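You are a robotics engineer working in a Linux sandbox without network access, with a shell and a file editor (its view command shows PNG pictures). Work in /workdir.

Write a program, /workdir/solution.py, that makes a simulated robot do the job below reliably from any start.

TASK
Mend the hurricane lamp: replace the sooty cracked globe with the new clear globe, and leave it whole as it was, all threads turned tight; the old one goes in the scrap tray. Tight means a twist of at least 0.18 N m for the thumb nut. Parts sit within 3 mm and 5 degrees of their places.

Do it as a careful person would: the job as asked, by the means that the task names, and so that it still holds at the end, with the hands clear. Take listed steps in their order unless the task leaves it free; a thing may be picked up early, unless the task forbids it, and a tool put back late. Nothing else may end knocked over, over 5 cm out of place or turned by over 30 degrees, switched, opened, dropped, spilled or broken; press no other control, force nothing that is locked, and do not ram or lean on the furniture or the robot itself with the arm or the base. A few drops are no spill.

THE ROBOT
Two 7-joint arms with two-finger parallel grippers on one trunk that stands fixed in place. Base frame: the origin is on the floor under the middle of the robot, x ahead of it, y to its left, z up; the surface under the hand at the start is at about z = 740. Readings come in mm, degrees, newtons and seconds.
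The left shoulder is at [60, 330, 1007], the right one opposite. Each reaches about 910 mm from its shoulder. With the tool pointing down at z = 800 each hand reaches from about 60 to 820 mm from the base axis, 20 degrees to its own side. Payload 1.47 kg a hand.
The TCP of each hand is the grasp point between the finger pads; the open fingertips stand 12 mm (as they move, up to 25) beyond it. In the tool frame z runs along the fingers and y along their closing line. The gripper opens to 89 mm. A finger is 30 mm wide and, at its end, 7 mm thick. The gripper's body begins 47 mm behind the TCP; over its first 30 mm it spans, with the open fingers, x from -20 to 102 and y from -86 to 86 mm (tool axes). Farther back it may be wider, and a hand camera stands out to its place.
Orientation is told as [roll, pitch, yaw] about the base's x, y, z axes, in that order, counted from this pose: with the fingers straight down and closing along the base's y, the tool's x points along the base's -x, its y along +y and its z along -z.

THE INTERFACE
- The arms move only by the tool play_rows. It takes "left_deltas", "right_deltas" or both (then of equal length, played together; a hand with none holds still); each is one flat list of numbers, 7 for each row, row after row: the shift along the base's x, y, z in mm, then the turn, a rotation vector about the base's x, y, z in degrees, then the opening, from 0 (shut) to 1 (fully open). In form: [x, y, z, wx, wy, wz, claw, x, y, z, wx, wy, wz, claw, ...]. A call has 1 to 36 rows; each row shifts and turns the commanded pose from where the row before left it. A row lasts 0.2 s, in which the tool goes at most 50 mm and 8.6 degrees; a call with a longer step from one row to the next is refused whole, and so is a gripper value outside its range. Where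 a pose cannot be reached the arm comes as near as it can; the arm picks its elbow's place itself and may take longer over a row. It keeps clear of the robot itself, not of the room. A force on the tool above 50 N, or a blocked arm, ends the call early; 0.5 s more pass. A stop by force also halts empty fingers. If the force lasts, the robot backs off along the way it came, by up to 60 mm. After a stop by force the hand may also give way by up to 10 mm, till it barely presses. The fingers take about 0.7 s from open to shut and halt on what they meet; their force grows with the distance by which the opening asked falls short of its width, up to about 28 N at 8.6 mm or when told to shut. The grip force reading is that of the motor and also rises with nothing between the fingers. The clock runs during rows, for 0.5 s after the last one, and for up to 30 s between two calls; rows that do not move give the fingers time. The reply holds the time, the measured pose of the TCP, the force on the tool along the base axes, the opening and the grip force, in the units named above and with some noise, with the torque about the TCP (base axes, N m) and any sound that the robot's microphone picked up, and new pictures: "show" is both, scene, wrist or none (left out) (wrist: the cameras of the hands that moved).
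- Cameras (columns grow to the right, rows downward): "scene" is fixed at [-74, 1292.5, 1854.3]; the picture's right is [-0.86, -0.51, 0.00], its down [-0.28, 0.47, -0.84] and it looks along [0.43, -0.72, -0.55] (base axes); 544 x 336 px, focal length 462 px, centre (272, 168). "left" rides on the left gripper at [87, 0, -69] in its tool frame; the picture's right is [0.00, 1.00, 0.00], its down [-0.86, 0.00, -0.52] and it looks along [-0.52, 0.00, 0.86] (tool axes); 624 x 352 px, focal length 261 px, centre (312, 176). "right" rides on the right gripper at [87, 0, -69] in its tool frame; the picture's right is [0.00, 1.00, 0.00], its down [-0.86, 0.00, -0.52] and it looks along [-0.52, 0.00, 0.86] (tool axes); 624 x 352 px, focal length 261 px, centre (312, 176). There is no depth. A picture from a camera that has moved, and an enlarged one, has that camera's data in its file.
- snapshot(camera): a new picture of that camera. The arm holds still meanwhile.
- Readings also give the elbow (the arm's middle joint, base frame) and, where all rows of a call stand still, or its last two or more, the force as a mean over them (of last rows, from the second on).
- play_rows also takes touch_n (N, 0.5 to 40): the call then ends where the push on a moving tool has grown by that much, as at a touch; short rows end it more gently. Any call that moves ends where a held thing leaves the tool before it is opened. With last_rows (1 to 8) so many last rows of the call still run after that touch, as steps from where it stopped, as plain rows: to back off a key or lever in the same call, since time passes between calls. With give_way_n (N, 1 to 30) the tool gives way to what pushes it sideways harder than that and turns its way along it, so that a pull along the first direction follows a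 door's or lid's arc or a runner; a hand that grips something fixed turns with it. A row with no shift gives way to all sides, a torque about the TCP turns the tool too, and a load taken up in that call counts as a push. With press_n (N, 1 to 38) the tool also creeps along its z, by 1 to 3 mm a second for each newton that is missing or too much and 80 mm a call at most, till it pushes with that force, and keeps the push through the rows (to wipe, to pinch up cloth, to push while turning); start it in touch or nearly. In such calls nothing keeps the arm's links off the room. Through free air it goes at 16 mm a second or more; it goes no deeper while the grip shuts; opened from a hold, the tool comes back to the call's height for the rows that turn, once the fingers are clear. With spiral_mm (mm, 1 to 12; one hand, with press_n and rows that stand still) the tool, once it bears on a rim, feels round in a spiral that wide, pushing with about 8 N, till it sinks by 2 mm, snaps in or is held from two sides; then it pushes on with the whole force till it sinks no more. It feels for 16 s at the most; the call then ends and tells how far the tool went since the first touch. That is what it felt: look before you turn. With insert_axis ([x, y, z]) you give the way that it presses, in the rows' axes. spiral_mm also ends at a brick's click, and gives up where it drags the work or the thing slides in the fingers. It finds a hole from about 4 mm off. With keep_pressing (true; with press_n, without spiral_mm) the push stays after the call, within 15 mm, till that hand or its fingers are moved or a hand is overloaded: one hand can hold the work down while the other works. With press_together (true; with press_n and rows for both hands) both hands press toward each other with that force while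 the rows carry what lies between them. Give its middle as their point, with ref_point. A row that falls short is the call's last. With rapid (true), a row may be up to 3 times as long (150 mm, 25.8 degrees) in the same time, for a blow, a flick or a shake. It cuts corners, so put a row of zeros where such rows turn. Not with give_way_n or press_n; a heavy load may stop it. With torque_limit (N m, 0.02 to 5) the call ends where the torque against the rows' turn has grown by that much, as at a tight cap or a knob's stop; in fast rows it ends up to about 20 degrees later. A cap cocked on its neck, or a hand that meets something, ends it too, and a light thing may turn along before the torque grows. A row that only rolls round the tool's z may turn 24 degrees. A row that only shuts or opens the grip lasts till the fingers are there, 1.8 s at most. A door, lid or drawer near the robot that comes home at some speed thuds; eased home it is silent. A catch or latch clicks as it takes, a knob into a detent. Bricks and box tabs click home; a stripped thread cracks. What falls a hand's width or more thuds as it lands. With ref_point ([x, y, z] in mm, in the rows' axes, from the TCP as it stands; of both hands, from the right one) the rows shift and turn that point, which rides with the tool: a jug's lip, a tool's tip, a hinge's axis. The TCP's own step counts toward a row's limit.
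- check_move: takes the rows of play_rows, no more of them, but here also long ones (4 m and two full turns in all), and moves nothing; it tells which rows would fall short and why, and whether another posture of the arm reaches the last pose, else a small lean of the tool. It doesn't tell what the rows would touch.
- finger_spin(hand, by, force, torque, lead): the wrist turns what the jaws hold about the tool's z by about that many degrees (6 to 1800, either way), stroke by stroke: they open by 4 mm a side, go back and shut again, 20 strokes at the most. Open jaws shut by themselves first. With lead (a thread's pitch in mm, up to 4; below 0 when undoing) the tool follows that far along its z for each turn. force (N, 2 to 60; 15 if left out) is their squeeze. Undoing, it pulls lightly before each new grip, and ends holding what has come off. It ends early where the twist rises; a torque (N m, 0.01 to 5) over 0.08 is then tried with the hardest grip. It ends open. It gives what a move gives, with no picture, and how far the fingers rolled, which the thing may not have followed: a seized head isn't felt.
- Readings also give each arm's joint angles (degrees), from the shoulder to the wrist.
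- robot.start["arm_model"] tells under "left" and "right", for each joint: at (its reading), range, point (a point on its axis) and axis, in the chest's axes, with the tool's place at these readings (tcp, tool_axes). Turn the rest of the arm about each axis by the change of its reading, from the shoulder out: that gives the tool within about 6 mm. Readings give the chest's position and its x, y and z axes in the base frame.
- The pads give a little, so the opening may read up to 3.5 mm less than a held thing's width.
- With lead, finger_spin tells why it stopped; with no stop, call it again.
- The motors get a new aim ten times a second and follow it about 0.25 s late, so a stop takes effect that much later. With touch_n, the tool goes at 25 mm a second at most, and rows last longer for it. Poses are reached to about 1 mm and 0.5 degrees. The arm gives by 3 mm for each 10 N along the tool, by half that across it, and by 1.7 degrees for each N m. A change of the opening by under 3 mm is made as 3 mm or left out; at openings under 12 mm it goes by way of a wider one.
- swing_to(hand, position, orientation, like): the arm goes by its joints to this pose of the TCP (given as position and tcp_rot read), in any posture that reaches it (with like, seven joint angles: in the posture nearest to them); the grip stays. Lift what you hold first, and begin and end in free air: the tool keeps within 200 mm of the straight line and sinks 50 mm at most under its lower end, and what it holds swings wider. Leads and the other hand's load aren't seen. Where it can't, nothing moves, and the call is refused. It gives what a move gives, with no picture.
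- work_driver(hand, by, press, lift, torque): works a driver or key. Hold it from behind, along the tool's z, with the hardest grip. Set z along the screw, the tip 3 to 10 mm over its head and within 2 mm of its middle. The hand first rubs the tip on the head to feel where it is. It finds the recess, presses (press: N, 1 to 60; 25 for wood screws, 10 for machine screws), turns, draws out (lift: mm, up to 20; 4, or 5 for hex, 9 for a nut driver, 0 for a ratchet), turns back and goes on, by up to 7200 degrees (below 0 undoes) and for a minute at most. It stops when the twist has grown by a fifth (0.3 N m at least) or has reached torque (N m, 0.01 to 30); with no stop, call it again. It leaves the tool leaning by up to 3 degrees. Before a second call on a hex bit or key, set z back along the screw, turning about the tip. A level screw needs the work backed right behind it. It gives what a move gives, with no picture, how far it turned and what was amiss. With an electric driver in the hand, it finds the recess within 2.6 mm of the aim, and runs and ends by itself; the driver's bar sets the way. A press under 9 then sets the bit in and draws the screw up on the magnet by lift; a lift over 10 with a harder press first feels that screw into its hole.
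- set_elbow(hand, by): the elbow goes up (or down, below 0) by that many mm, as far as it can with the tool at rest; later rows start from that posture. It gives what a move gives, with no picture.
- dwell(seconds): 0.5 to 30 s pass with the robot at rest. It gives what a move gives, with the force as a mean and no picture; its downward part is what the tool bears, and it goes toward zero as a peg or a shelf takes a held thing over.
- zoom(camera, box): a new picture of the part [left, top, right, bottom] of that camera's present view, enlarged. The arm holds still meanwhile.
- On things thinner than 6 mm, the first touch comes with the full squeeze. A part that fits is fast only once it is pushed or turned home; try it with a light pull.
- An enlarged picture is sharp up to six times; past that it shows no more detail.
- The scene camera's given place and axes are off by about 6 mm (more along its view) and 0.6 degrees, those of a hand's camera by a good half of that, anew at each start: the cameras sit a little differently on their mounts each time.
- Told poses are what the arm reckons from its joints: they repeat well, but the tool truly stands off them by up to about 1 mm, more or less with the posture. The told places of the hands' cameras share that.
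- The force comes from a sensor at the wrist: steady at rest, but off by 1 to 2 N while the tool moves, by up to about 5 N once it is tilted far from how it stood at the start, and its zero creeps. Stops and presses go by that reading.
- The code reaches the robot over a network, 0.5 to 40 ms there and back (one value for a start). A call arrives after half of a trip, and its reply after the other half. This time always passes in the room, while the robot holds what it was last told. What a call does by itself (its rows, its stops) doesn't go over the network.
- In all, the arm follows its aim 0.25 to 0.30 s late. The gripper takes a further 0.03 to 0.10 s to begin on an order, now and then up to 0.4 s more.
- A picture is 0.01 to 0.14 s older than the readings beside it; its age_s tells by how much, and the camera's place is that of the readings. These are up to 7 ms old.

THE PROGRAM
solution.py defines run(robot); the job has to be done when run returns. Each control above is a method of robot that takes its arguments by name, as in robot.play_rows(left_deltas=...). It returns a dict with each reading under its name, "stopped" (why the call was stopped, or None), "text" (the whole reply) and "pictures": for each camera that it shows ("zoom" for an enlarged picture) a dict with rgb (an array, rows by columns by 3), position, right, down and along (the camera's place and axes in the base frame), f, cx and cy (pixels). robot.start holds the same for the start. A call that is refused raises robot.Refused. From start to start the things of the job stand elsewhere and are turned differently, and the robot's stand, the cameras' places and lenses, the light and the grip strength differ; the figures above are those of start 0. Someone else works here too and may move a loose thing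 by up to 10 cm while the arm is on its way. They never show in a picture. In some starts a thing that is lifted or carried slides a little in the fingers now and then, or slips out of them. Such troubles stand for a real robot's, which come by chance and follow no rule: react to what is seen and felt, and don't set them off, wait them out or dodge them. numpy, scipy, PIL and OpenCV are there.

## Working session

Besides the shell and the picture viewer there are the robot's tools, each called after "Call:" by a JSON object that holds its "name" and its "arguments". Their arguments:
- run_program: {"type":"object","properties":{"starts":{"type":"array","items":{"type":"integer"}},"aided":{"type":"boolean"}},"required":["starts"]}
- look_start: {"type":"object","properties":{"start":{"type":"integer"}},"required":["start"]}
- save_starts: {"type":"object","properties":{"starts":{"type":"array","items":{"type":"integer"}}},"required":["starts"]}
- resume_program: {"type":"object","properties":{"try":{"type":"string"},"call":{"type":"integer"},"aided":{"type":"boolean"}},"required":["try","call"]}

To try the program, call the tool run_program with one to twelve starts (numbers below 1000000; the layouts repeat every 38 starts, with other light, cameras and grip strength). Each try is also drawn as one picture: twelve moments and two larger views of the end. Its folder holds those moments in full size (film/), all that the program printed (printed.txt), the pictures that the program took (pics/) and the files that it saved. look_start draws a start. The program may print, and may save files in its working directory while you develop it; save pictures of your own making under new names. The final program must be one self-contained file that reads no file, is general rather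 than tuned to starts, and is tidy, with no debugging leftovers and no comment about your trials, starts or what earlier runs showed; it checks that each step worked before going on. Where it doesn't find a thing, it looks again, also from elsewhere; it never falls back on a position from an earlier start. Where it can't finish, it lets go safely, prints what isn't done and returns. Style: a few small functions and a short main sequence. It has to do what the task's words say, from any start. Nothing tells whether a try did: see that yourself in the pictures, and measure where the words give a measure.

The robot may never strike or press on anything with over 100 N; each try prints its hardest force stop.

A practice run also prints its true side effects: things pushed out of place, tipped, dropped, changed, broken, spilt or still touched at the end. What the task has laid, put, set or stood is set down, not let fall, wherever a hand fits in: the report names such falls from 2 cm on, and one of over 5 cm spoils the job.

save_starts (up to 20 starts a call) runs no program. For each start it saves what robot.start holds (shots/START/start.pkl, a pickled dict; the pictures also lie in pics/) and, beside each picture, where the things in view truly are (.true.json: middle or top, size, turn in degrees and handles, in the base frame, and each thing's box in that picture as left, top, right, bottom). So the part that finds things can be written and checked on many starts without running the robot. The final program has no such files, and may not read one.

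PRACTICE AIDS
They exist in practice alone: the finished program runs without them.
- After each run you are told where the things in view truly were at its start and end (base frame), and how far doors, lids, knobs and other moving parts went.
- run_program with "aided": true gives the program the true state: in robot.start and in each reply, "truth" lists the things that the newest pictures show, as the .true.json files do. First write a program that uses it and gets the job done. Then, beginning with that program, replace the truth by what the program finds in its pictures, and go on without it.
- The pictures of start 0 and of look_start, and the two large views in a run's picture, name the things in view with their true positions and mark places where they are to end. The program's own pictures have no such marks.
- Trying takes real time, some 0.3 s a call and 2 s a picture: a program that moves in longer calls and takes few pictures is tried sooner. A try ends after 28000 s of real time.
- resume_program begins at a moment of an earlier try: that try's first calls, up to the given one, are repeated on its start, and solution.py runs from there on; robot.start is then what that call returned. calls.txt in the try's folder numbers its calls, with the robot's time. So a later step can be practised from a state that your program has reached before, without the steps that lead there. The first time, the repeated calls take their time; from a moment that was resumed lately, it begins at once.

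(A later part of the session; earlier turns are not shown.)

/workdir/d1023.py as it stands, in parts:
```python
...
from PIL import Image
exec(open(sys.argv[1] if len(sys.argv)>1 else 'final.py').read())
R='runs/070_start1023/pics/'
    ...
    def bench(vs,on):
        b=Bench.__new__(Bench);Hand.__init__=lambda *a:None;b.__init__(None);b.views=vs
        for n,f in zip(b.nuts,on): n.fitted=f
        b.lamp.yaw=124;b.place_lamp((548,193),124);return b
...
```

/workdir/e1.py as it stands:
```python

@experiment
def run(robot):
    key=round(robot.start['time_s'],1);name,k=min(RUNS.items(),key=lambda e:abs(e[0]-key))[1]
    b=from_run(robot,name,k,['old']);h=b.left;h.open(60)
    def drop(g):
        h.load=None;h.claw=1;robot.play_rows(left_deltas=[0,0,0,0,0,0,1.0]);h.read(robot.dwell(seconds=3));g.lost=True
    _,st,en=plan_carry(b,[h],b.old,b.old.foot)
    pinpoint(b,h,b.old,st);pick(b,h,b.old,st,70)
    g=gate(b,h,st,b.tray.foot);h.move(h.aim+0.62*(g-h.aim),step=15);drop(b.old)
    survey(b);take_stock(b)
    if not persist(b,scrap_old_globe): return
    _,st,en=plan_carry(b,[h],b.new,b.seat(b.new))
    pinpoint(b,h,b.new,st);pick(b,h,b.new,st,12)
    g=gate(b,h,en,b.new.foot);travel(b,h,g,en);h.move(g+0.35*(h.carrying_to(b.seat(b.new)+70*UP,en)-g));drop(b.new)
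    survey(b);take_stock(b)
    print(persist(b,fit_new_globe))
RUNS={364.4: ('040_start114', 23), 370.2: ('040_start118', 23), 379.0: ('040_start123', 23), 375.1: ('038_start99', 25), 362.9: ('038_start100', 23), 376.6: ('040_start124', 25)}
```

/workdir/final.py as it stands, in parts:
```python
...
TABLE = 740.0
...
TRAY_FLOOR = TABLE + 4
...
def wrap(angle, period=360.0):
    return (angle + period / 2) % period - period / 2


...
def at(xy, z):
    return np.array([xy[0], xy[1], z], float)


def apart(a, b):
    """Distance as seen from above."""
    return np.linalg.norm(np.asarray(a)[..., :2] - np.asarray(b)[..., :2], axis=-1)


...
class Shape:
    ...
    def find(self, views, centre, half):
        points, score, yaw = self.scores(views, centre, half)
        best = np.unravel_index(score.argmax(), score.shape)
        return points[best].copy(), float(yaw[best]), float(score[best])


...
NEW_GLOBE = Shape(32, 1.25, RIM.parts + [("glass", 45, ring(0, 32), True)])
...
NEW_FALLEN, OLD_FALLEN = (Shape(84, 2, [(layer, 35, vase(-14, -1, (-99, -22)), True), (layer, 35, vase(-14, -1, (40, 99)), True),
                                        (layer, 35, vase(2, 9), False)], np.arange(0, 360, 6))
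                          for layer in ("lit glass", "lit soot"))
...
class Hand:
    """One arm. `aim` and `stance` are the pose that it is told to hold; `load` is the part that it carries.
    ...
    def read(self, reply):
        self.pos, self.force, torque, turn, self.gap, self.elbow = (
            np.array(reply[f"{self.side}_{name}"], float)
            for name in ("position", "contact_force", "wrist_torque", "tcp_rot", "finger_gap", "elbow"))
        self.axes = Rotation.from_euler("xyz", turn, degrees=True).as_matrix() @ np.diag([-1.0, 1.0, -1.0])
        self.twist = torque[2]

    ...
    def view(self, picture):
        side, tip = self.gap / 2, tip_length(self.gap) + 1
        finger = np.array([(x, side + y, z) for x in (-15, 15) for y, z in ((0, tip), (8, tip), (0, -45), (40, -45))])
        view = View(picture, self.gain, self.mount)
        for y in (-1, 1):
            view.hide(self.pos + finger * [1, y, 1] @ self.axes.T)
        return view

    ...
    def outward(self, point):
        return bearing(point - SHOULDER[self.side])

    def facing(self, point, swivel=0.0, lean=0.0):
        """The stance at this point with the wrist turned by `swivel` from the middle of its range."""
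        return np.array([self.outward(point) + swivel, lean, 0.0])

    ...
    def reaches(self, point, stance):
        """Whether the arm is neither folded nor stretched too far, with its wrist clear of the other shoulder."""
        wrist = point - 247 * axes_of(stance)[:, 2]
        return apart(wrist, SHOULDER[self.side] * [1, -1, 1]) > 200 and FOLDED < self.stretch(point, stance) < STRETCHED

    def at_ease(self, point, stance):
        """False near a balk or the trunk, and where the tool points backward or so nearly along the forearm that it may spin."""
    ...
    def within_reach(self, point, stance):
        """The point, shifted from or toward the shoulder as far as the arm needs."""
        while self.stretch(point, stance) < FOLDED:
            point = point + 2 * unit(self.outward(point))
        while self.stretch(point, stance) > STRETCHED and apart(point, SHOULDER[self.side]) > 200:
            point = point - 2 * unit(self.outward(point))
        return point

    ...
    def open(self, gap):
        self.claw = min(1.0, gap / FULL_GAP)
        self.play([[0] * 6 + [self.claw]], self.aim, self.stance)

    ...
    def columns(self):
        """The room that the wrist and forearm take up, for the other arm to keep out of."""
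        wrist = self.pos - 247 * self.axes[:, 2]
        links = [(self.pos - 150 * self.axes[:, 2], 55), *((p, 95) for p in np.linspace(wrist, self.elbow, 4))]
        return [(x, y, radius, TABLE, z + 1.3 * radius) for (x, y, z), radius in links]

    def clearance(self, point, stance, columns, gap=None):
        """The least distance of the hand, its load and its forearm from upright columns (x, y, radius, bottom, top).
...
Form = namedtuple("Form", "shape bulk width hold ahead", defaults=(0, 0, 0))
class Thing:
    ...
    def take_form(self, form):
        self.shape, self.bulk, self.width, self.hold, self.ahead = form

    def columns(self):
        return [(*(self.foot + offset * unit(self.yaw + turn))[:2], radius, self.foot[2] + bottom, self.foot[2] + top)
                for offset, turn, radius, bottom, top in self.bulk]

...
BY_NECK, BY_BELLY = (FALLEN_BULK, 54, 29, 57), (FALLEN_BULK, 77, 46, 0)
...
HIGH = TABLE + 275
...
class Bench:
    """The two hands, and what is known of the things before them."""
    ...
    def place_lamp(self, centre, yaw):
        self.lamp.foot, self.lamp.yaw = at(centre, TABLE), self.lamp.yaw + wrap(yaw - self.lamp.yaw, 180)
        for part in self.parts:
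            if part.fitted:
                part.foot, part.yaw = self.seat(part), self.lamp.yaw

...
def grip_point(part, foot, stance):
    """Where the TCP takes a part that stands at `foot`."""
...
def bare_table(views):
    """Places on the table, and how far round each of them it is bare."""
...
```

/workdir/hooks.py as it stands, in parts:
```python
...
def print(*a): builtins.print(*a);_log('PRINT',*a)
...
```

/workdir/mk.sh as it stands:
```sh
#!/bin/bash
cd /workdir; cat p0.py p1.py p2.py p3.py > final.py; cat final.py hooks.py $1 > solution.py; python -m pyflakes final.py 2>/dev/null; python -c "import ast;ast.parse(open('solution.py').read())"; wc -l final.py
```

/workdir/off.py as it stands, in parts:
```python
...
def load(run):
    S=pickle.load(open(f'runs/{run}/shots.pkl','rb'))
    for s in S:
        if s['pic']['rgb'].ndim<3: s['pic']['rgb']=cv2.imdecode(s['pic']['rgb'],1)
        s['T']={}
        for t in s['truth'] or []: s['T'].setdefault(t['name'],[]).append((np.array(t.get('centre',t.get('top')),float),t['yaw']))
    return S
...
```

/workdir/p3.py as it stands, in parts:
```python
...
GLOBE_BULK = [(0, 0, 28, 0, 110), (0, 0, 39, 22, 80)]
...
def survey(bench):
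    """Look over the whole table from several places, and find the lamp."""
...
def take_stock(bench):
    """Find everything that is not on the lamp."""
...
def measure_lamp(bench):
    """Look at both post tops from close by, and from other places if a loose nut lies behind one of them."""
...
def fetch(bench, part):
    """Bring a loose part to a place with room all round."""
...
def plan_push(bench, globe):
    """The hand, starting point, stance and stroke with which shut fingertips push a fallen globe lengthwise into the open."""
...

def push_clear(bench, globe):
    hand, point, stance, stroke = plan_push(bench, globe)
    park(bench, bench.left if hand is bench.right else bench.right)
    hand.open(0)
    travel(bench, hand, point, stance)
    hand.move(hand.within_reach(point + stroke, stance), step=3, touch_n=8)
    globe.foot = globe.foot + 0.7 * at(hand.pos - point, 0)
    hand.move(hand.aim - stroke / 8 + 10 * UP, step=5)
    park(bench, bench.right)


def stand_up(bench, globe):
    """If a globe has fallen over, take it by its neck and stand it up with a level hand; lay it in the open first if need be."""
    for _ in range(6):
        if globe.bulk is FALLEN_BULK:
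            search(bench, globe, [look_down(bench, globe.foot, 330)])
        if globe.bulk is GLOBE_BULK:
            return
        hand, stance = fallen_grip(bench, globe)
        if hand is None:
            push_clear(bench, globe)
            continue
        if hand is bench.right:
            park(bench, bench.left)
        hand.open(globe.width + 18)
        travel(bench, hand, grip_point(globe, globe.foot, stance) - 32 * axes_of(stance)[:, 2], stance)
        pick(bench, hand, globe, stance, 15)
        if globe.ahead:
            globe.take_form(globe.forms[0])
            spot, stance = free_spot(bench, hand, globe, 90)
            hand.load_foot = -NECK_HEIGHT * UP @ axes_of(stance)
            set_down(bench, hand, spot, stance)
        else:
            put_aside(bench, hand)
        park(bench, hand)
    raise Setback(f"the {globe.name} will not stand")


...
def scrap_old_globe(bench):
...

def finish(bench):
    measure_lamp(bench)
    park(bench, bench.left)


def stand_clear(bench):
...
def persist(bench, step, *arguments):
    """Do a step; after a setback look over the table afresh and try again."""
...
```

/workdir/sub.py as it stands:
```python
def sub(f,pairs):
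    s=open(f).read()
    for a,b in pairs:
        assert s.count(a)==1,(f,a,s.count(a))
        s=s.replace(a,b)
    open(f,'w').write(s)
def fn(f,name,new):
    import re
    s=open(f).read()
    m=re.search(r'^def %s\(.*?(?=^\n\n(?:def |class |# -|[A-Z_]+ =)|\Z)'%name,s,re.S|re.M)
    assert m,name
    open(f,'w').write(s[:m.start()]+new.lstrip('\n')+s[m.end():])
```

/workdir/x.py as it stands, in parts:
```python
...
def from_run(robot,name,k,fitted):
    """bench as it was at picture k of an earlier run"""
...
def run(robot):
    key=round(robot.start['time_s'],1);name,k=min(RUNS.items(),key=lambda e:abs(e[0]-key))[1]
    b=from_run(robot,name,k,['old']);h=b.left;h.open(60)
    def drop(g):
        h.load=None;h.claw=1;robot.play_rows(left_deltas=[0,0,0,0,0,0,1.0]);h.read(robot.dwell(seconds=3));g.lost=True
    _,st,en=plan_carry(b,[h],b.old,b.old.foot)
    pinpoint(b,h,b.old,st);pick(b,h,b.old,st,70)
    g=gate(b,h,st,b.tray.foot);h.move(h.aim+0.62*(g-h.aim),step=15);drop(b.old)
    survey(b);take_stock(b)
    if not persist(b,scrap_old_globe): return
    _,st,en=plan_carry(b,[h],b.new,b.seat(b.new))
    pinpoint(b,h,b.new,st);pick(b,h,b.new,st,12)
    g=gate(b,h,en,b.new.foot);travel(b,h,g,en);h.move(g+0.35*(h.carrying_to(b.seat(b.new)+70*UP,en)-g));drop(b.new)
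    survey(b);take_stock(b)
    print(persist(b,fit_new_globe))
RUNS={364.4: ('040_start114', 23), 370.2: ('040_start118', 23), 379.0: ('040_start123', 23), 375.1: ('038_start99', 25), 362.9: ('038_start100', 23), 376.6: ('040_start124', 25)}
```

View /workdir/runs/083_start123/pics/674_left.png

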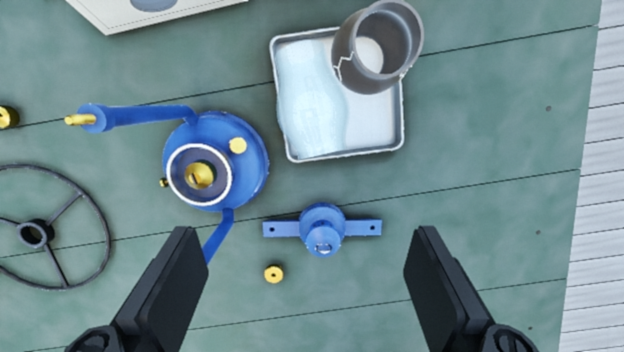

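```bash
cd /workdir && cat > g83.py <<'E'
exec(open('final.py').read())
import pickle
S=pickle.load(open('runs/083_start123/shots.pkl','rb'))
def mkview(s):
    p=dict(s['pic']);p['rgb']=cv2.imdecode(p['rgb'],1);h=Hand.__new__(Hand);h.gap,h.pos,h.axes,h.gain,h.mount=s['gap'],s['pos'],s['axes'],s['gain'],s['mount'];return h.view(p)
v=mkview(S[-1])
for z in (TABLE,TRAY_FLOOR):
    print(NEW_FALLEN.find([v],np.array([724,218,z]),60), NEW_GLOBE.find([v],np.array([724,218,z]),60))
b=Bench.__new__(Bench)
import types
class R: start=None
def H(side):
    h=Hand.__new__(Hand);h.side=side;h.sign=1 if side=='left' else -1;h.balks=[];h.load=None;h.gap=88.;return h
oi=Hand.__init__
Hand.__init__=lambda s,r,side: s.__dict__.update(H(side).__dict__)
b=Bench(None)
for p in b.parts:p.fitted=False
b.lamp.yaw=4.5;b.place_lamp([668,345.5],4.5)
b.tray.foot=at([727,185],TABLE);b.tray.yaw=88
b.crown.foot=at([561,230],TABLE);b.crown.yaw=-98
b.old.foot=at([761,153],TRAY_FLOOR)
b.nuts[0].foot=at([540,449],TABLE);b.nuts[1].foot=at([500,310],TABLE)
g=b.new;g.take_form(g.forms[1])
for foot,yaw in [NEW_FALLEN.find([v],np.array([724,218,TRAY_FLOOR]),60)[:2]]:
    g.foot=foot;g.yaw=yaw
    for (grip,lean,turn),hand in product([*product([BY_NECK], (-10, 0), [0]), *product([BY_BELLY], (0, 12, -12, 24, 36, 48), (0, 180))],(b.left,b.right)):
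        g.take_form(Form(g.shape,*grip))
        sw=np.clip(wrap(g.yaw+turn-hand.outward(g.foot)),-160,160);st=hand.facing(g.foot,sw,lean);pt=grip_point(g,g.foot,st)
        cols=b.columns(g);above=np.linspace(pt,hand.within_reach(at(pt,HIGH),st),9)
        rooms=[min(hand.clearance(p,st,c[None],g.width+18) for p in above) for c in cols]
        print(grip[1],lean,turn,hand.side,round(sw),hand.reaches(pt,st),hand.at_ease(pt,st),round(min(rooms),1),cols[np.argmin(rooms)].round())
E
python g83.py
```

```text
(array([716., 214., 740.]), 6.0, 0.6716021299362183) (array([745.25, 216.75, 740.  ]), 0.0, 0.3902929127216339)
(array([716., 214., 744.]), 6.0, 0.686474621295929) (array([744.  , 216.75, 744.  ]), 0.0, 0.39930224418640137)
54 -10 0 left 16 False True -24.4 [761. 153.  39. 766. 824.]
54 -10 0 right -34 False True -33.8 [761. 153.  28. 744. 854.]
54 0 0 left 16 False True -28.0 [761. 153.  28. 744. 854.]
54 0 0 right -34 False True -32.8 [761. 153.  28. 744. 854.]
77 0 0 left 16 True True -15.4 [761. 153.  39. 766. 824.]
77 0 0 right -34 False True -15.4 [761. 153.  39. 766. 824.]
77 0 180 left -160 True True -19.0 [761. 153.  39. 766. 824.]
77 0 180 right 146 False True -15.4 [761. 153.  39. 766. 824.]
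77 12 0 left 16 True True -16.2 [761. 153.  39. 766. 824.]
77 12 0 right -34 False True -16.2 [761. 153.  39. 766. 824.]
77 12 180 left -160 True True -22.4 [761. 153.  28. 744. 854.]
77 12 180 right 146 False True -17.5 [761. 153.  28. 744. 854.]
77 -12 0 left 16 True True -17.5 [761. 153.  28. 744. 854.]
77 -12 0 right -34 False True -17.5 [761. 153.  28. 744. 854.]
77 -12 180 left -160 True True -18.8 [761. 153.  39. 766. 824.]
77 -12 180 right 146 False True -16.2 [761. 153.  39. 766. 824.]
77 24 0 left 16 True True -17.6 [761. 153.  39. 766. 824.]
77 24 0 right -34 False True -17.6 [761. 153.  39. 766. 824.]
77 24 180 left -160 False False -29.1 [761. 153.  28. 744. 854.]
77 24 180 right 146 False False -27.5 [761. 153.  28. 744. 854.]
77 36 0 left 16 True False -15.1 [761. 153.  39. 766. 824.]
77 36 0 right -34 False True -15.1 [761. 153.  39. 766. 824.]
77 36 180 left -160 False False -33.8 [761. 153.  28. 744. 854.]
77 36 180 right 146 False False -33.8 [761. 153.  28. 744. 854.]
77 48 0 left 16 True False -12.0 [761. 153.  39. 766. 824.]
77 48 0 right -34 False True -12.0 [761. 153.  39. 766. 824.]
77 48 180 left -160 False False -38.2 [761. 153.  28. 744. 854.]
77 48 180 right 146 False False -41.4 [761. 153.  28. 744. 854.]
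```

```bash
cd /workdir && python - <<'E'
from sub import sub
sub('p3.py',[("""        if hand is None:
            push_clear(bench, globe)
            continue
""","""        if hand is None:
            make_room(bench, globe)
            continue
"""),
("""def push_clear(bench, globe):
    hand, point, stance, stroke = plan_push(bench, globe)
""","""def make_room(bench, globe):
    \"\"\"Free a fallen globe that no hand can take: move the old one if that stands in the way, or else push it clear.\"\"\"
    if bench.old.bulk is GLOBE_BULK and apart(bench.old.foot, globe.foot) < 120:
        fetch(bench, bench.old)
        return
    hand, point, stance, stroke = plan_push(bench, globe)
"""),
("""def finish(bench):
    measure_lamp(bench)
""","""def finish(bench):
    if bench.old.foot[2] != TRAY_FLOOR:
        scrap_old_globe(bench)
    measure_lamp(bench)
""")])
E
sed -i 's/push_clear/make_room/' hooks.py
sed -i 's/    print(persist(b,fit_new_globe))/    print(persist(b,fit_new_globe));print(persist(b,finish))/' e1.py
cat exp.py e1.py > x.py; ./mk.sh x.py
```

```text
1487 final.py
```

Call:
{"name": "resume_program", "arguments": {"try": "040_start123", "call": 233, "aided": true}}

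```text
start 123: the program crashed; ended at 855 s after 190 calls; force stops 0; side effects: hurr globe broken; picture: runs/084_start123/film.png
truly, at the start (base frame, mm): lamp tank middle [670.0, 351.0, 831.0], turned -178.0 degrees; clear globe middle [465.0, 152.0, 795.0], turned 36.0 degrees; lamp crown middle [670.0, 351.0, 934.0], turned -178.0 degrees; thumb nut middle [738.0, 353.0, 918.0], turned -178.0 degrees; thumb nut middle [602.0, 348.0, 918.0], turned -178.0 degrees; sooty cracked globe middle [670.0, 351.0, 851.0], turned -178.0 degrees; scrap tray top [726.0, 186.0, 744.0], turned 88.0 degrees; perch ring middle [615.0, 620.0, 746.0], turned -90.0 degrees
truly, at the end (base frame, mm): lamp tank middle [671.0, 349.0, 831.0], turned -174.0 degrees; clear globe middle [5245.0, -2754.0, -59986.0], turned 170.0 degrees; lamp crown middle [561.0, 230.0, 776.0], turned -98.0 degrees; thumb nut middle [540.0, 449.0, 747.0], turned -142.0 degrees; thumb nut middle [500.0, 310.0, 747.0], turned 169.0 degrees; sooty cracked globe middle [729.0, 176.0, 799.0], turned 49.0 degrees
scrap old globe: there is no free way
scrap old globe: the old globe is not where it was
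Traceback (most recent call last):
  File "solution.py", line 1581, in run
    try: f(robot)
         ~^^^^^^^
  File "solution.py", line 1624, in run
    survey(b);take_stock(b)
              ~~~~~~~~~~^^^
  File "solution.py", line 1508, in g
    try: r=f(*a,**k)
           ~^^^^^^^^
  File "solution.py", line 819, in take_stock
    search(bench, part, table_views if part in bench.nuts else bench.views)
    ~~~~~~^^^^^^^^^^^^^^^^^^^^^^^^^^^^^^^^^^^^^^^^^^^^^^^^^^^^^^^^^^^^^^^^^
  File "solution.py", line 1508, in g
    try: r=f(*a,**k)
           ~^^^^^^^^
  File "solution.py", line 793, in search
    raise Setback(f"the {thing.name} is not in sight")
<run_path>.Setback: the new globe is not in sight
```

```bash
cd /workdir && grep -n "dwell" runs/083_start123/calls.txt; cat > e5.py <<'E'

@experiment
def run(robot):
    b=from_run(robot,'040_start123',23,['old']);h=b.left
    b.old.fitted=False;b.old.foot=at([761,153],TRAY_FLOOR);b.new.lost=True
    survey(b);take_stock(b)
    print(persist(b,fit_new_globe));print(persist(b,finish))
E
cat exp.py e5.py > x.py; ./mk.sh x.py
```

```text
237:237 380.1 s dwell
251:251 401.7 s dwell
366:366 703.1 s dwell
1487 final.py
```

```bash
cd /workdir && sed -n 362,382p runs/083_start123/calls.txt
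```

```text
362 696.7 s play_rows
363 697.5 s play_rows
364 698.4 s play_rows
365 699.5 s play_rows
366 703.1 s dwell
367 704.4 s play_rows
368 707.4 s play_rows
369 708.2 s swing_to
370 710.3 s swing_to
371 711.9 s play_rows
372 713.2 s play_rows
373 713.2 s snapshot
374 714.6 s play_rows
375 714.6 s snapshot
376 717.4 s play_rows
377 717.4 s snapshot
378 718.8 s play_rows
379 718.8 s snapshot
380 750.5 s play_rows
381 754.3 s play_rows
382 757.0 s play_rows
```

Call:
{"name": "resume_program", "arguments": {"try": "083_start123", "call": 368, "aided": true}}

```text
start 123: the program crashed; ended at 733 s after 16 calls; force stops 0; side effects: hurr globe old was dropped, not set down; picture: runs/085_start123/film.png
truly, at the start (base frame, mm): lamp tank middle [670.0, 351.0, 831.0], turned -178.0 degrees; clear globe middle [465.0, 152.0, 795.0], turned 36.0 degrees; lamp crown middle [670.0, 351.0, 934.0], turned -178.0 degrees; thumb nut middle [738.0, 353.0, 918.0], turned -178.0 degrees; thumb nut middle [602.0, 348.0, 918.0], turned -178.0 degrees; sooty cracked globe middle [670.0, 351.0, 851.0], turned -178.0 degrees; scrap tray top [726.0, 186.0, 744.0], turned 88.0 degrees; perch ring middle [615.0, 620.0, 746.0], turned -90.0 degrees
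truly, at the end (base frame, mm): lamp tank middle [671.0, 347.0, 831.0], turned -174.0 degrees; clear globe middle [754.0, 179.0, 781.0], turned -168.0 degrees; lamp crown middle [561.0, 230.0, 776.0], turned -98.0 degrees; thumb nut middle [540.0, 449.0, 747.0], turned -142.0 degrees; thumb nut middle [500.0, 310.0, 747.0], turned 169.0 degrees; sooty cracked globe middle [393.0, 225.0, 777.0], turned 40.0 degrees
Traceback (most recent call last):
  File "solution.py", line 1581, in run
    try: f(robot)
         ~^^^^^^^
  File "solution.py", line 1614, in run
    survey(b);take_stock(b)
              ~~~~~~~~~~^^^
  File "solution.py", line 1508, in g
    try: r=f(*a,**k)
           ~^^^^^^^^
  File "solution.py", line 819, in take_stock
    search(bench, part, table_views if part in bench.nuts else bench.views)
    ~~~~~~^^^^^^^^^^^^^^^^^^^^^^^^^^^^^^^^^^^^^^^^^^^^^^^^^^^^^^^^^^^^^^^^^
  File "solution.py", line 1508, in g
    try: r=f(*a,**k)
           ~^^^^^^^^
  File "solution.py", line 793, in search
    raise Setback(f"the {thing.name} is not in sight")
<run_path>.Setback: the old globe is not in sight
```

```bash
cd /workdir && ls runs/085_start123/pics; cat > g85.py <<'E'
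exec(open('final.py').read())
import pickle
def mkview(s):
    p=dict(s['pic']);p['rgb']=cv2.imdecode(p['rgb'],1);h=Hand.__new__(Hand);h.gap,h.pos,h.axes,h.gain,h.mount=s['gap'],s['pos'],s['axes'],s['gain'],s['mount'];return h.view(p),p['rgb']
S=pickle.load(open('runs/085_start123/shots.pkl','rb'))
V,I=zip(*[mkview(s) for s in S[-4:]])
print(OLD_FALLEN.find(V,np.array([393,225,TABLE]),60))
for v in V: print(OLD_FALLEN.find([v],np.array([393,225,TABLE]),60))
S0=pickle.load(open('runs/040_start123/shots.pkl','rb'))
V0,I0=zip(*[mkview(s) for s in S0[:4]])
print('first',OLD_FALLEN.find(V0,np.array([393,225,TABLE]),30))
places,free=bare_table(V0);print(places[free>20].min(0)-35,places[free>20].max(0)+35)
im=np.vstack([np.hstack(I[:2]),np.hstack(I[2:])]);cv2.imwrite('v85.png',im[...,::-1])
E
python g85.py
```

```text
419_scene.json
419_scene.png
420_left.json
420_left.png
421_right.json
421_right.png
428_left.json
428_left.png
430_left.json
430_left.png
432_left.json
432_left.png
434_left.json
434_left.png
(array([387., 229., 740.]), 312.0, 0.4859467148780823)
(array([387., 227., 740.]), 318.0, 0.590425431728363)
(array([387., 227., 740.]), 318.0, 0.4312153458595276)
(array([427., 217., 740.]), 48.0, 0.1667279303073883)
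(array([381., 237., 740.]), 312.0, 0.6168563961982727)
first (array([415., 239., 740.]), 78.0, 1.0285143616783898e-06)
[ 245. -125.  705.] [1075.  725.  775.]
```

View /workdir/v85.png

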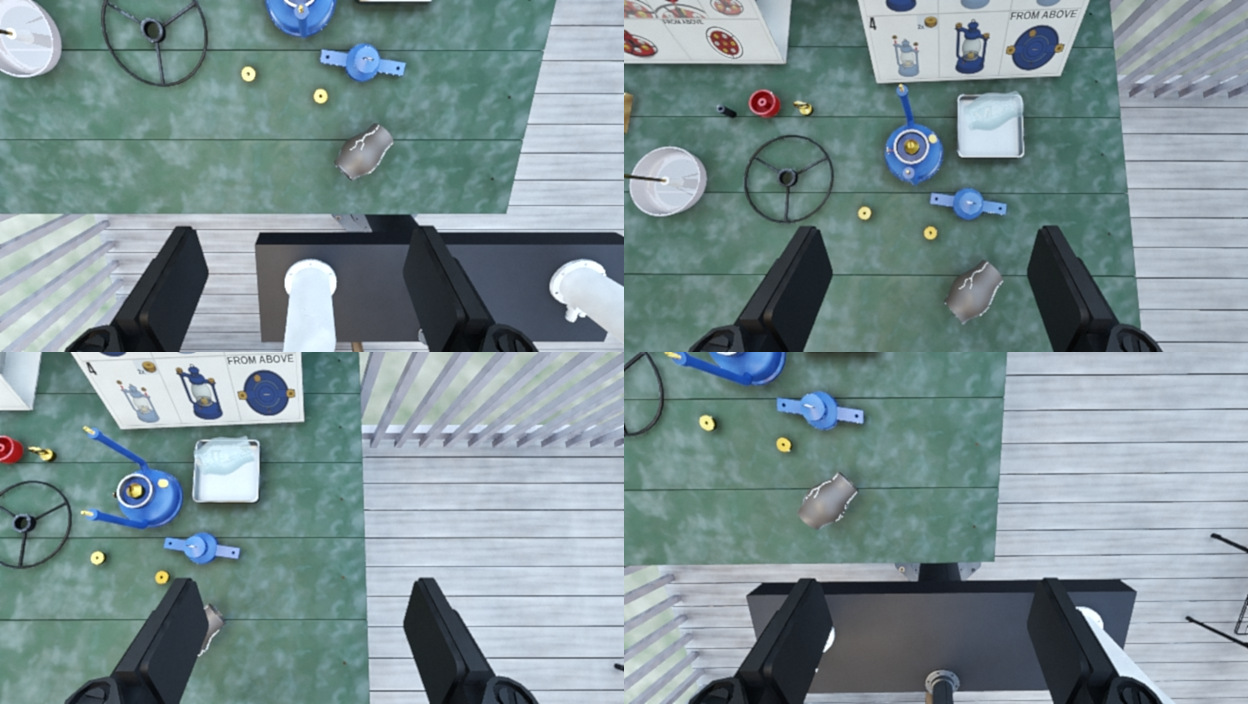

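```bash
cd /workdir && cat > e5.py <<'E'

@experiment
def run(robot):
    b=from_run(robot,'040_start123',23,['old']);h=b.left
    b.old.fitted=False;b.old.foot=at([400,230],TABLE);b.new.lost=True
    survey(b);take_stock(b)
    print(persist(b,fit_new_globe));print(persist(b,finish))
E
cat exp.py e5.py > x.py; ./mk.sh x.py
```

```text
1487 final.py
```

Call:
{"name": "resume_program", "arguments": {"try": "083_start123", "call": 368, "aided": true}}

```text
start 123: the program ran to its end; ended at 2863 s after 777 calls; force stops 0; side effects: hurr globe old is still touched; picture: runs/086_start123/film.png
truly, at the start (base frame, mm): lamp tank middle [670.0, 351.0, 831.0], turned -178.0 degrees; clear globe middle [465.0, 152.0, 795.0], turned 36.0 degrees; lamp crown middle [670.0, 351.0, 934.0], turned -178.0 degrees; thumb nut middle [738.0, 353.0, 918.0], turned -178.0 degrees; thumb nut middle [602.0, 348.0, 918.0], turned -178.0 degrees; sooty cracked globe middle [670.0, 351.0, 851.0], turned -178.0 degrees; scrap tray top [726.0, 186.0, 744.0], turned 88.0 degrees; perch ring middle [615.0, 620.0, 746.0], turned -90.0 degrees
truly, at the end (base frame, mm): lamp tank middle [671.0, 347.0, 831.0], turned -174.0 degrees; clear globe middle [763.0, 167.0, 781.0], turned 175.0 degrees; lamp crown middle [561.0, 230.0, 776.0], turned -98.0 degrees; thumb nut middle [540.0, 449.0, 747.0], turned -142.0 degrees; thumb nut middle [500.0, 310.0, 747.0], turned 169.0 degrees; sooty cracked globe middle [733.0, 178.0, 873.0], turned 12.0 degrees; scrap tray top [730.0, 179.0, 744.0], turned 90.0 degrees; scrap tray middle [730.0, 179.0, 752.0], turned 90.0 degrees; leaflet middle [941.0, 229.0, 873.0], turned -87.0 degrees
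fit new globe: the new globe is not in sight
fit new globe: something is in the way of the left hand
fit new globe: the new globe is not in sight
fit new globe: the new globe is not in sight
fit new globe: something is in the way of the left hand
fit new globe: the new globe is not in sight
fit new globe: the new globe is not in sight
fit new globe: something is in the way of the left hand
fit new globe: something is in the way of the left hand
fit new globe: something is in the way of the left hand
fit new globe: the new globe is not in sight
fit new globe: the new globe is not in sight
False
finish: something is in the way of the left hand
finish: something is in the way of the left hand
finish: something is in the way of the left hand
finish: something is in the way of the left hand
finish: something is in the way of the left hand
finish: something is in the way of the left hand
finish: something is in the way of the left hand
finish: something is in the way of the left hand
finish: something is in the way of the left hand
finish: something is in the way of the left hand
finish: something is in the way of the left hand
finish: something is in the way of the left hand
False
```

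```bash
cd /workdir && cp final.py solution.py; grep -vE "search (thumb|crown|scrap)|place_lamp|find (TANK|POSTS)" runs/086_start123/log.txt | head -90 | cut -c1-200; cat p1.py
```

```text
   0.0  > survey 
 727.1   PIC 0 call 6 snapshot tank[671,347,831,-174] clear[754,179,781,-168]T91 crown[561,230,776,-98] nut[540,449,747,-142] nut[500,310,747,169] sooty[393,225,777,40]T102
 728.5   PIC 1 call 8 snapshot tank[671,347,831,-174] clear[754,179,781,-168]T91 crown[561,230,776,-98] nut[540,449,747,-142] nut[500,310,747,169] sooty[393,225,777,40]T102
 731.3   PIC 2 call 10 snapshot tank[671,347,831,-174] clear[754,179,781,-168]T91 crown[561,230,776,-98] nut[540,449,747,-142] nut[500,310,747,169] sooty[393,225,777,40]T102
 732.7   PIC 3 call 12 snapshot tank[671,347,831,-174] clear[754,179,781,-168]T91 crown[561,230,776,-98] nut[540,449,747,-142] nut[500,310,747,169] sooty[393,225,777,40]T102
 732.7  > take_stock 
 732.7   > search old globe (_,_,_,_)
 732.7   find RIM (_,_,_,_) [668.0, 345.5, 796.0] 8 -> ([664.25, 349.25, 796.0],0,0.303)
 732.7   still_on_lamp new globe -> False
 732.7   > search new globe (_,_,_,_)
 732.7  > fit_new_globe 
 732.7   > stand_up new globe
 769.0    creep L [696.9, 189.88, 983.69] -> None pos [697.5, 189.6, 983.3] F [1.1, 0.3, 0.4] tw -0.03 gap 88.7 J [-11, 26, 30, 88, -17, 54, 10]
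 769.0    PIC 4 call 16 snapshot tank[671,347,831,-174] clear[754,179,781,-168]T91 crown[561,230,776,-98] nut[540,449,747,-142] nut[500,310,747,169] sooty[393,225,777,40]T102 tray[728,181,752,90]
 769.0    > search new globe
 769.0  PRINT fit new globe: the new globe is not in sight
 769.0  > stand_clear 
 783.6   > free_lamp 
 783.6  > survey 
 792.7   PIC 5 call 27 snapshot tank[671,347,831,-174] clear[754,179,781,-168]T91 crown[561,230,776,-98] nut[540,449,747,-142] nut[500,310,747,169] sooty[393,225,777,40]T102
 794.1   PIC 6 call 29 snapshot tank[671,347,831,-174] clear[754,179,781,-168]T91 crown[561,230,776,-98] nut[540,449,747,-142] nut[500,310,747,169] sooty[393,225,777,40]T102
 797.0   PIC 7 call 31 snapshot tank[671,347,831,-174] clear[754,179,781,-168]T91 crown[561,230,776,-98] nut[540,449,747,-142] nut[500,310,747,169] sooty[393,225,777,40]T102
 798.4   PIC 8 call 33 snapshot tank[671,347,831,-174] clear[754,179,781,-168]T91 crown[561,230,776,-98] nut[540,449,747,-142] nut[500,310,747,169] sooty[393,225,777,40]T102
 798.4  > take_stock 
 798.4   > search old globe (_,_,_,_)
 798.4   > search new globe (_,_,_,_)
 798.4  > fit_new_globe 
 798.4   > stand_up new globe
 834.4    creep L [698.93, 188.02, 983.69] -> None pos [698.7, 187.4, 982.3] F [0.8, 0.2, 0.0] tw -0.02 gap 88.7 J [-4, 25, 21, 88, -11, 53, 7]
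 834.4    PIC 9 call 37 snapshot tank[671,347,831,-174] clear[754,179,781,-168]T91 crown[561,230,776,-98] nut[540,449,747,-142] nut[500,310,747,169] sooty[393,225,777,40]T102 tray[728,181,752,90]
 834.4    > search new globe
 834.4    fallen_grip new globe -> (L,[-174.43, 0.0, 0.0])
 862.4    creep L [744.0, 154.0, 822.0] -> None pos [744.4, 156.7, 827.2] F [0.4, 1.4, 5.3] tw 0.05 gap 89.1 J [11, 60, 6, 49, -6, 71, -158]
 862.4    > pick L new globe [-174.43, 0.0, 0.0] 15
 865.1     ! creep L [744.0, 154.0, 790.0] something is in the way of the left hand
 865.1  PRINT fit new globe: something is in the way of the left hand
 865.1  > stand_clear 
 870.9   > free_lamp 
 870.9  > survey 
 884.7   PIC 10 call 57 snapshot tank[671,347,831,-174] clear[757,173,781,-168]T91 crown[561,230,776,-98] nut[540,449,747,-142] nut[500,310,747,169] sooty[393,225,777,40]T102
 886.1   PIC 11 call 59 snapshot tank[671,347,831,-174] clear[757,173,781,-168]T91 crown[561,230,776,-98] nut[540,449,747,-142] nut[500,310,747,169] sooty[393,225,777,40]T102
 888.9   PIC 12 call 61 snapshot tank[671,347,831,-174] clear[757,173,781,-168]T91 crown[561,230,776,-98] nut[540,449,747,-142] nut[500,310,747,169] sooty[393,225,777,40]T102
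 890.3   PIC 13 call 63 snapshot tank[671,347,831,-174] clear[757,173,781,-168]T91 crown[561,230,776,-98] nut[540,449,747,-142] nut[500,310,747,169] sooty[393,225,777,40]T102
 890.3  > take_stock 
 890.3   > search old globe (_,_,_,_)
 890.3   > search new globe (_,_,_,_)
 890.3  > fit_new_globe 
 890.3   > stand_up new globe
 926.8    creep L [687.62, 160.82, 983.69] -> None pos [687.8, 161.0, 982.6] F [0.9, -0.1, -0.1] tw -0.02 gap 88.7 J [-22, 31, 47, 88, -28, 56, 16]
 926.8    PIC 14 call 67 snapshot tank[671,347,831,-174] clear[757,173,781,-168]T91 crown[561,230,776,-98] nut[540,449,747,-142] nut[500,310,747,169] sooty[393,225,777,40]T102 tray[728,181,752,90]
 926.8    > search new globe
 926.8  PRINT fit new globe: the new globe is not in sight
 926.8  > stand_clear 
 941.2   > free_lamp 
 941.2  > survey 
 950.2   PIC 15 call 78 snapshot tank[671,347,831,-174] clear[757,173,781,-168]T91 crown[561,230,776,-98] nut[540,449,747,-142] nut[500,310,747,169] sooty[393,225,777,40]T102
 951.7   PIC 16 call 80 snapshot tank[671,347,831,-174] clear[757,173,781,-168]T91 crown[561,230,776,-98] nut[540,449,747,-142] nut[500,310,747,169] sooty[393,225,777,40]T102
 954.5   PIC 17 call 82 snapshot tank[671,347,831,-174] clear[757,173,781,-168]T91 crown[561,230,776,-98] nut[540,449,747,-142] nut[500,310,747,169] sooty[393,225,777,40]T102
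 955.9   PIC 18 call 84 snapshot tank[671,347,831,-174] clear[757,173,781,-168]T91 crown[561,230,776,-98] nut[540,449,747,-142] nut[500,310,747,169] sooty[393,225,777,40]T102
 955.9  > take_stock 
 955.9   > search old globe (_,_,_,_)
 955.9   > search new globe (_,_,_,_)
 955.9  > fit_new_globe 
 955.9   > stand_up new globe
 992.0    creep L [701.07, 180.66, 983.69] -> None pos [701.0, 180.5, 983.6] F [0.8, 0.2, -0.1] tw -0.02 gap 88.7 J [-8, 27, 27, 86, -15, 54, 9]
 992.0    PIC 19 call 88 snapshot tank[671,347,831,-174] clear[757,173,781,-168]T91 crown[561,230,776,-98] nut[540,449,747,-142] nut[500,310,747,169] sooty[393,225,777,40]T102 tray[728,181,752,90]
 992.0    > search new globe
 992.0  PRINT fit new globe: the new globe is not in sight
 992.0  > stand_clear 
1006.3   > free_lamp 
1006.3  > survey 
1016.6   PIC 20 call 99 snapshot tank[671,347,831,-174] clear[757,173,781,-168]T91 crown[561,230,776,-98] nut[540,449,747,-142] nut[500,310,747,169] sooty[393,225,777,40]T102
1018.0   PIC 21 call 101 snapshot tank[671,347,831,-174] clear[757,173,781,-168]T91 crown[561,230,776,-98] nut[540,449,747,-142] nut[500,310,747,169] sooty[393,225,777,40]T102
1020.8   PIC 22 call 103 snapshot tank[671,347,831,-174] clear[757,173,781,-168]T91 crown[561,230,776,-98] nut[540,449,747,-142] nut[500,310,747,169] sooty[393,225,777,40]T102
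1022.1   PIC 23 call 105 snapshot tank[671,347,831,-174] clear[757,173,781,-168]T91 crown[561,230,776,-98] nut[540,449,747,-142] nut[500,310,747,169] sooty[393,225,777,40]T102
1022.1  > take_stock 
1022.1   > search old globe (_,_,_,_)
1022.1   > search new globe (_,_,_,_)
1022.1  > fit_new_globe 
1022.1   > stand_up new globe
1058.4    creep L [701.07, 180.66, 983.69] -> None pos [701.0, 180.5, 983.4] F [0.7, 0.3, -0.1] tw -0.01 gap 88.7 J [-4, 26, 22, 86, -13, 54, 8]
1058.4    PIC 24 call 109 snapshot tank[671,347,831,-174] clear[757,173,781,-168]T91 crown[561,230,776,-98] nut[540,449,747,-142] nut[500,310,747,169] sooty[393,225,777,40]T102 tray[728,181,752,90]
1058.4    > search new globe
1058.4    fallen_grip new globe -> (L,[-174.39, 0.0, 0.0])
1086.2    creep L [746.0, 154.0, 822.0] -> None pos [747.6, 153.0, 826.3] F [0.5, 1.3, 3.7] tw 0.04 gap 88.7 J [12, 62, 5, 46, -5, 73, -158]
1086.2    > pick L new globe [-174.39, 0.0, 0.0] 15
1088.8     ! creep L [746.0, 154.0, 790.0] something is in the way of the left hand
1088.8  PRINT fit new globe: something is in the way of the left hand
1088.8  > stand_clear 
1094.8   > free_lamp 

# ---------------------------------------------------------------- seeing

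def white_balance(picture, gain):
    """Gains that give the table its usual green, if the picture shows enough of it; `gain` is a first guess."""
    rgb = picture["rgb"][::2, ::2].reshape(-1, 3).astype(float)
    for _ in range(3):
        r, g, b = (rgb * gain).T
        green = (g > 1.09 * r) & (g > 0.86 * b) & (g > 50)
        if green.mean() > 0.2:
            gain = TABLE_COLOUR / np.median(rgb[green], axis=0)
    return gain


class View:
    """A picture, split into layers of colour, with its camera."""

    def __init__(self, picture, gain, mount):
        self.told = picture["position"], np.column_stack([picture["right"], picture["down"], picture["along"]])
        self.f, self.middle = picture["f"], np.array([picture["cx"], picture["cy"]]) - 0.5
        self.remount(mount)
        r, g, b = np.moveaxis((picture["rgb"] * gain).astype(np.float32), 2, 0)
        light = (r + g + b) / 3
        brass = ramp(np.minimum(r, g) - b, 5, 45)
        blue = ramp(b - g, 18, 42)
        green = ramp((g - r) / (g + 10), 0.08, 0.13) * (1 - blue)
        grey = (1 - green) * (1 - blue) * (1 - brass)
        self.layers = {
            "seen": np.ones_like(light), "light": light, "brass": brass, "blue": blue, "blue light": ramp(b, 0, 255),
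            "paint": blue * ramp(b, 110, 160),
            "gold": brass * ramp(r, 90, 170),
            "bare": green * ramp(light, 165, 150) * ramp(light, 65, 85),
            "white": ramp(light, 150, 175),
            "glass": green * ramp(light, 135, 150),
            "lit glass": np.maximum(ramp(g - r, 8, 16), ramp(light, 225, 240)) * ramp(b - g, 55, 40) * ramp(b, 150, 170),
            "soot": grey * ramp(light, 135, 115),
            "lit soot": grey * ramp(light, 180, 165) * ramp(b - r, 15, 5),
        }

    def hide(self, points):
        """Leave out what this cloud of points covers."""
        outline = cv2.convexHull(self.pixel(points).astype(np.int32))
        self.layers = {**self.layers, "seen": cv2.fillConvexPoly(self.layers["seen"].copy(), outline, 0)}

    def remount(self, mount):
        """Correct the told place of the camera by a shift and a turn along its own axes."""
        position, frame = self.told
        self.origin = position + frame @ mount[:3]
        self.frame = frame @ Rotation.from_rotvec(mount[3:], degrees=True).as_matrix()

    def pixel(self, points):
        local = (points - self.origin) @ self.frame
        return self.middle + self.f * local[..., :2] / np.maximum(local[..., 2:], 1)

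    def on_level(self, pixel, z):
        ray = self.frame @ [*(pixel - self.middle) / self.f, 1]
        return self.origin + ray * (z - self.origin[2]) / ray[2]

    def sample(self, layer, points):
        return cv2.remap(self.layers[layer], self.pixel(points).astype(np.float32), None, cv2.INTER_LINEAR)


def grid(centre, half, cell):
    steps = np.arange(-round(half / cell), round(half / cell) + 1) * cell
    return np.stack(np.meshgrid(steps, steps, [0], indexing="ij"), -1)[:, :, 0] + centre


def plan(views, layer, points):
    """What the views together show of a layer at these points; "ridge" stands for thin bright lines."""
    if layer == "ridge":
        cell = points[1, 0, 0] - points[0, 0, 0]
        maps = [view.sample("light", points) for view in views]
        maps = [ramp(ndimage.gaussian_filter(m, 0.8 / cell) - ndimage.gaussian_filter(m, 3.5 / cell), 0, 4) for m in maps]
    else:
        maps = [view.sample(layer, points) for view in views]
    seen = [view.sample("seen", points) for view in views]
    return (sum(m * s for m, s in zip(maps, seen)) + 0.003) / (sum(seen) + 0.01)


def ring(inner, outer):
    return lambda u, v: (inner <= np.hypot(u, v)) & (np.hypot(u, v) < outer)


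def square(inner, outer):
    return lambda u, v: (inner <= np.maximum(abs(u), abs(v))) & (np.maximum(abs(u), abs(v)) < outer)


def bars(along, across):
    """Four rectangles, mirrored about both axes."""
    return lambda u, v: (along[0] <= abs(u)) & (abs(u) < along[1]) & (across[0] <= abs(v)) & (abs(v) < across[1])


def patch(along, across):
    """Two rectangles, mirrored about the first axis."""
    return lambda u, v: (along[0] <= u) & (u < along[1]) & (across[0] <= abs(v)) & (abs(v) < across[1])


def vase(inner, outer, along=(-99, 99)):
    """A stretch of a band round the outline of a globe on its side; the first axis points from its belly to its neck."""
    def outline(u, v):
        beyond = np.maximum(abs(u - 9) - 58, abs(v) - np.interp(u, [-39, -17, 0, 19, 41], [28, 36, 38.5, 34, 27]))
        return (inner <= beyond) & (beyond < outer) & (along[0] <= u) & (u < along[1])
    return outline


class Shape:
    """How a thing looks from above. Each part is (layer, height over its foot, outline, whether the layer is there)."""

    def __init__(self, size, cell, parts, yaws=(0,)):
        self.size, self.cell, self.parts, self.yaws = size, cell, parts, yaws

    def scores(self, views, centre, half):
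        """The places round `centre`, how well the thing fits at each (0 to 1), and turned how."""
        points, local = grid(centre, half + self.size, self.cell), grid(0, self.size, self.cell)
        maps = [plan(views, layer, points + height * UP) for layer, height, _, _ in self.parts]
        best, turned = np.zeros((2, *points.shape[:2]), np.float32)
        for yaw in self.yaws:
            score = np.ones_like(best)
            for layer_map, (_, _, outline, there) in zip(maps, self.parts):
                mask = outline(local @ unit(yaw), local @ unit(yaw + 90))
                share = cv2.filter2D(layer_map, -1, mask / mask.sum())
                score *= share if there else 1 - share
            best, turned = np.maximum(score, best), np.where(score > best, yaw, turned)
        return points, best * (apart(points, centre) <= half), turned

    def find(self, views, centre, half):
        points, score, yaw = self.scores(views, centre, half)
        best = np.unravel_index(score.argmax(), score.shape)
        return points[best].copy(), float(yaw[best]), float(score[best])


TANK = Shape(90, 3, [("blue", 32, ring(44, 57), True), ("bare", 15, ring(72, 88), True)])
POSTS = Shape(74, 1.5, [("brass", 179, bars((66, 70), (0, 2)), True)], np.arange(0, 180, 1.5))
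NUTS = Shape(82, 1.5, [("gold", 185, lambda u, v: ring(5, 12)(abs(u) - POST_RADIUS, v), True)], np.arange(0, 180, 1.5))
NUT = Shape(20, 1, [("gold", 14, ring(5, 11), True), ("gold", 14, ring(15, 19), False)])
BRASS_BIT = Shape(28, 2, [("brass", 10, ring(0, 9), True), ("brass", 10, ring(20, 28), False)])
NUT_ON_EDGE = Shape(17, 0.5, [("brass", 12, patch((-3, 7), (0, 12)), True), ("brass", 12, patch((-7, -3), (0, 6)), True),
                              ("brass", 12, patch((-7, -4), (8, 13)), False), ("brass", 12, patch((8, 11), (0, 13)), False)],
                    np.arange(0, 360, 4))
CROWN = Shape(86, 2, [("blue", 13, bars((36, 80), (0, 10)), True), ("blue", 13, bars((45, 82), (13, 20)), False),
                      ("blue", 13, bars((82, 86), (0, 10)), False), ("blue", 47, ring(0, 21), True)], np.arange(0, 180, 3))
CROWN_HOLE, NUT_HOLE = (Shape(8, 0.5, [(layer, 0, ring(4.6, 7), True), (layer, 0, ring(0, 3.2), False)])
                        for layer in ("paint", "gold"))
TRAY = Shape(110, 2, [("white", 4, square(0, 58), True), ("ridge", 25, square(66, 70), True),
                      ("white", 25, square(71, 78), False)], np.arange(0, 90, 3))
RIM = Shape(32, 1.25, [("ridge", 110, ring(24.5, 27), True), ("ridge", 110, ring(29, 32), False)])
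NEW_GLOBE = Shape(32, 1.25, RIM.parts + [("glass", 45, ring(0, 32), True)])
OLD_GLOBE = Shape(38, 1.25, RIM.parts[:1] + [("soot", 55, ring(20, 36), True)])
NEW_FALLEN, OLD_FALLEN = (Shape(84, 2, [(layer, 35, vase(-14, -1, (-99, -22)), True), (layer, 35, vase(-14, -1, (40, 99)), True),
                                        (layer, 35, vase(2, 9), False)], np.arange(0, 360, 6))
                          for layer in ("lit glass", "lit soot"))
GALLERY = Shape(58, 1.25, [("ridge", 65, ring(31, 34), True), ("blue", 32, ring(46, 57), True)])


def fit_circle(view, layer, centre, radius, edge=1):
    """Centre and radius of a level circle: a bright line (edge 0), or where the layer ends (1) or begins (-1)."""
    ways = np.array([unit(angle) for angle in range(0, 360, 4)])
    model = np.column_stack([ways[:, :2], np.ones(len(ways))])
    radii = radius + np.arange(-2 - min(2.5, radius / 3), 2 + min(2.5, radius / 3), 0.1)
    for _ in range(2):
        points = centre + ways[:, None] * radii[:, None]
        profile = view.sample(layer, points)
        slope = edge * ndimage.gaussian_filter1d(profile, 3, order=1) if edge else ndimage.gaussian_filter1d(profile, 9, order=2)
        strength = -slope[:, 20:-20] * view.sample("seen", points)[:, 20:-20]
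        found, peak = radii[20:-20][strength.argmax(1)], strength.max(1)
        clear = peak > 0.25 * np.percentile(peak, 75)
        fit = least_squares(lambda p: clear * (model @ p - found), [0, 0, radius], loss="cauchy", f_scale=0.2).x
        centre = centre + at(fit, 0)
    if np.mean(clear & (abs(model @ fit - found) < 0.6)) < 0.5:
        raise Setback("an outline is not clear in the picture")
    return centre, fit[2]


def stud_tip(view, guess):
    """The top of the stud nearest to the guess: the end of its brass streak that points away from the camera."""
    points = grid(at(guess, STUD_TIP), 30, 0.2)
    labels, count = ndimage.label(view.sample("brass", points) > 0.5)
    away = bearing(guess - view.origin)
    tips = []
    for label in range(1, count + 1):
        streak = points[labels == label]
        along, across = streak @ unit(away), streak @ unit(away + 90)
        head = across[along > along.max() - 5]
        if 4.5 < np.ptp(head) < 7.5 and len(head) > 300:
            tips.append(at((along.max() - 2.1) * unit(away) + head.mean() * unit(away + 90), STUD_TIP))
    tip = min(tips, key=lambda t: apart(t, guess), default=None)
    if tip is None or apart(tip, guess) > 15:
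        raise Setback("a stud is not in sight")
    return tip
```

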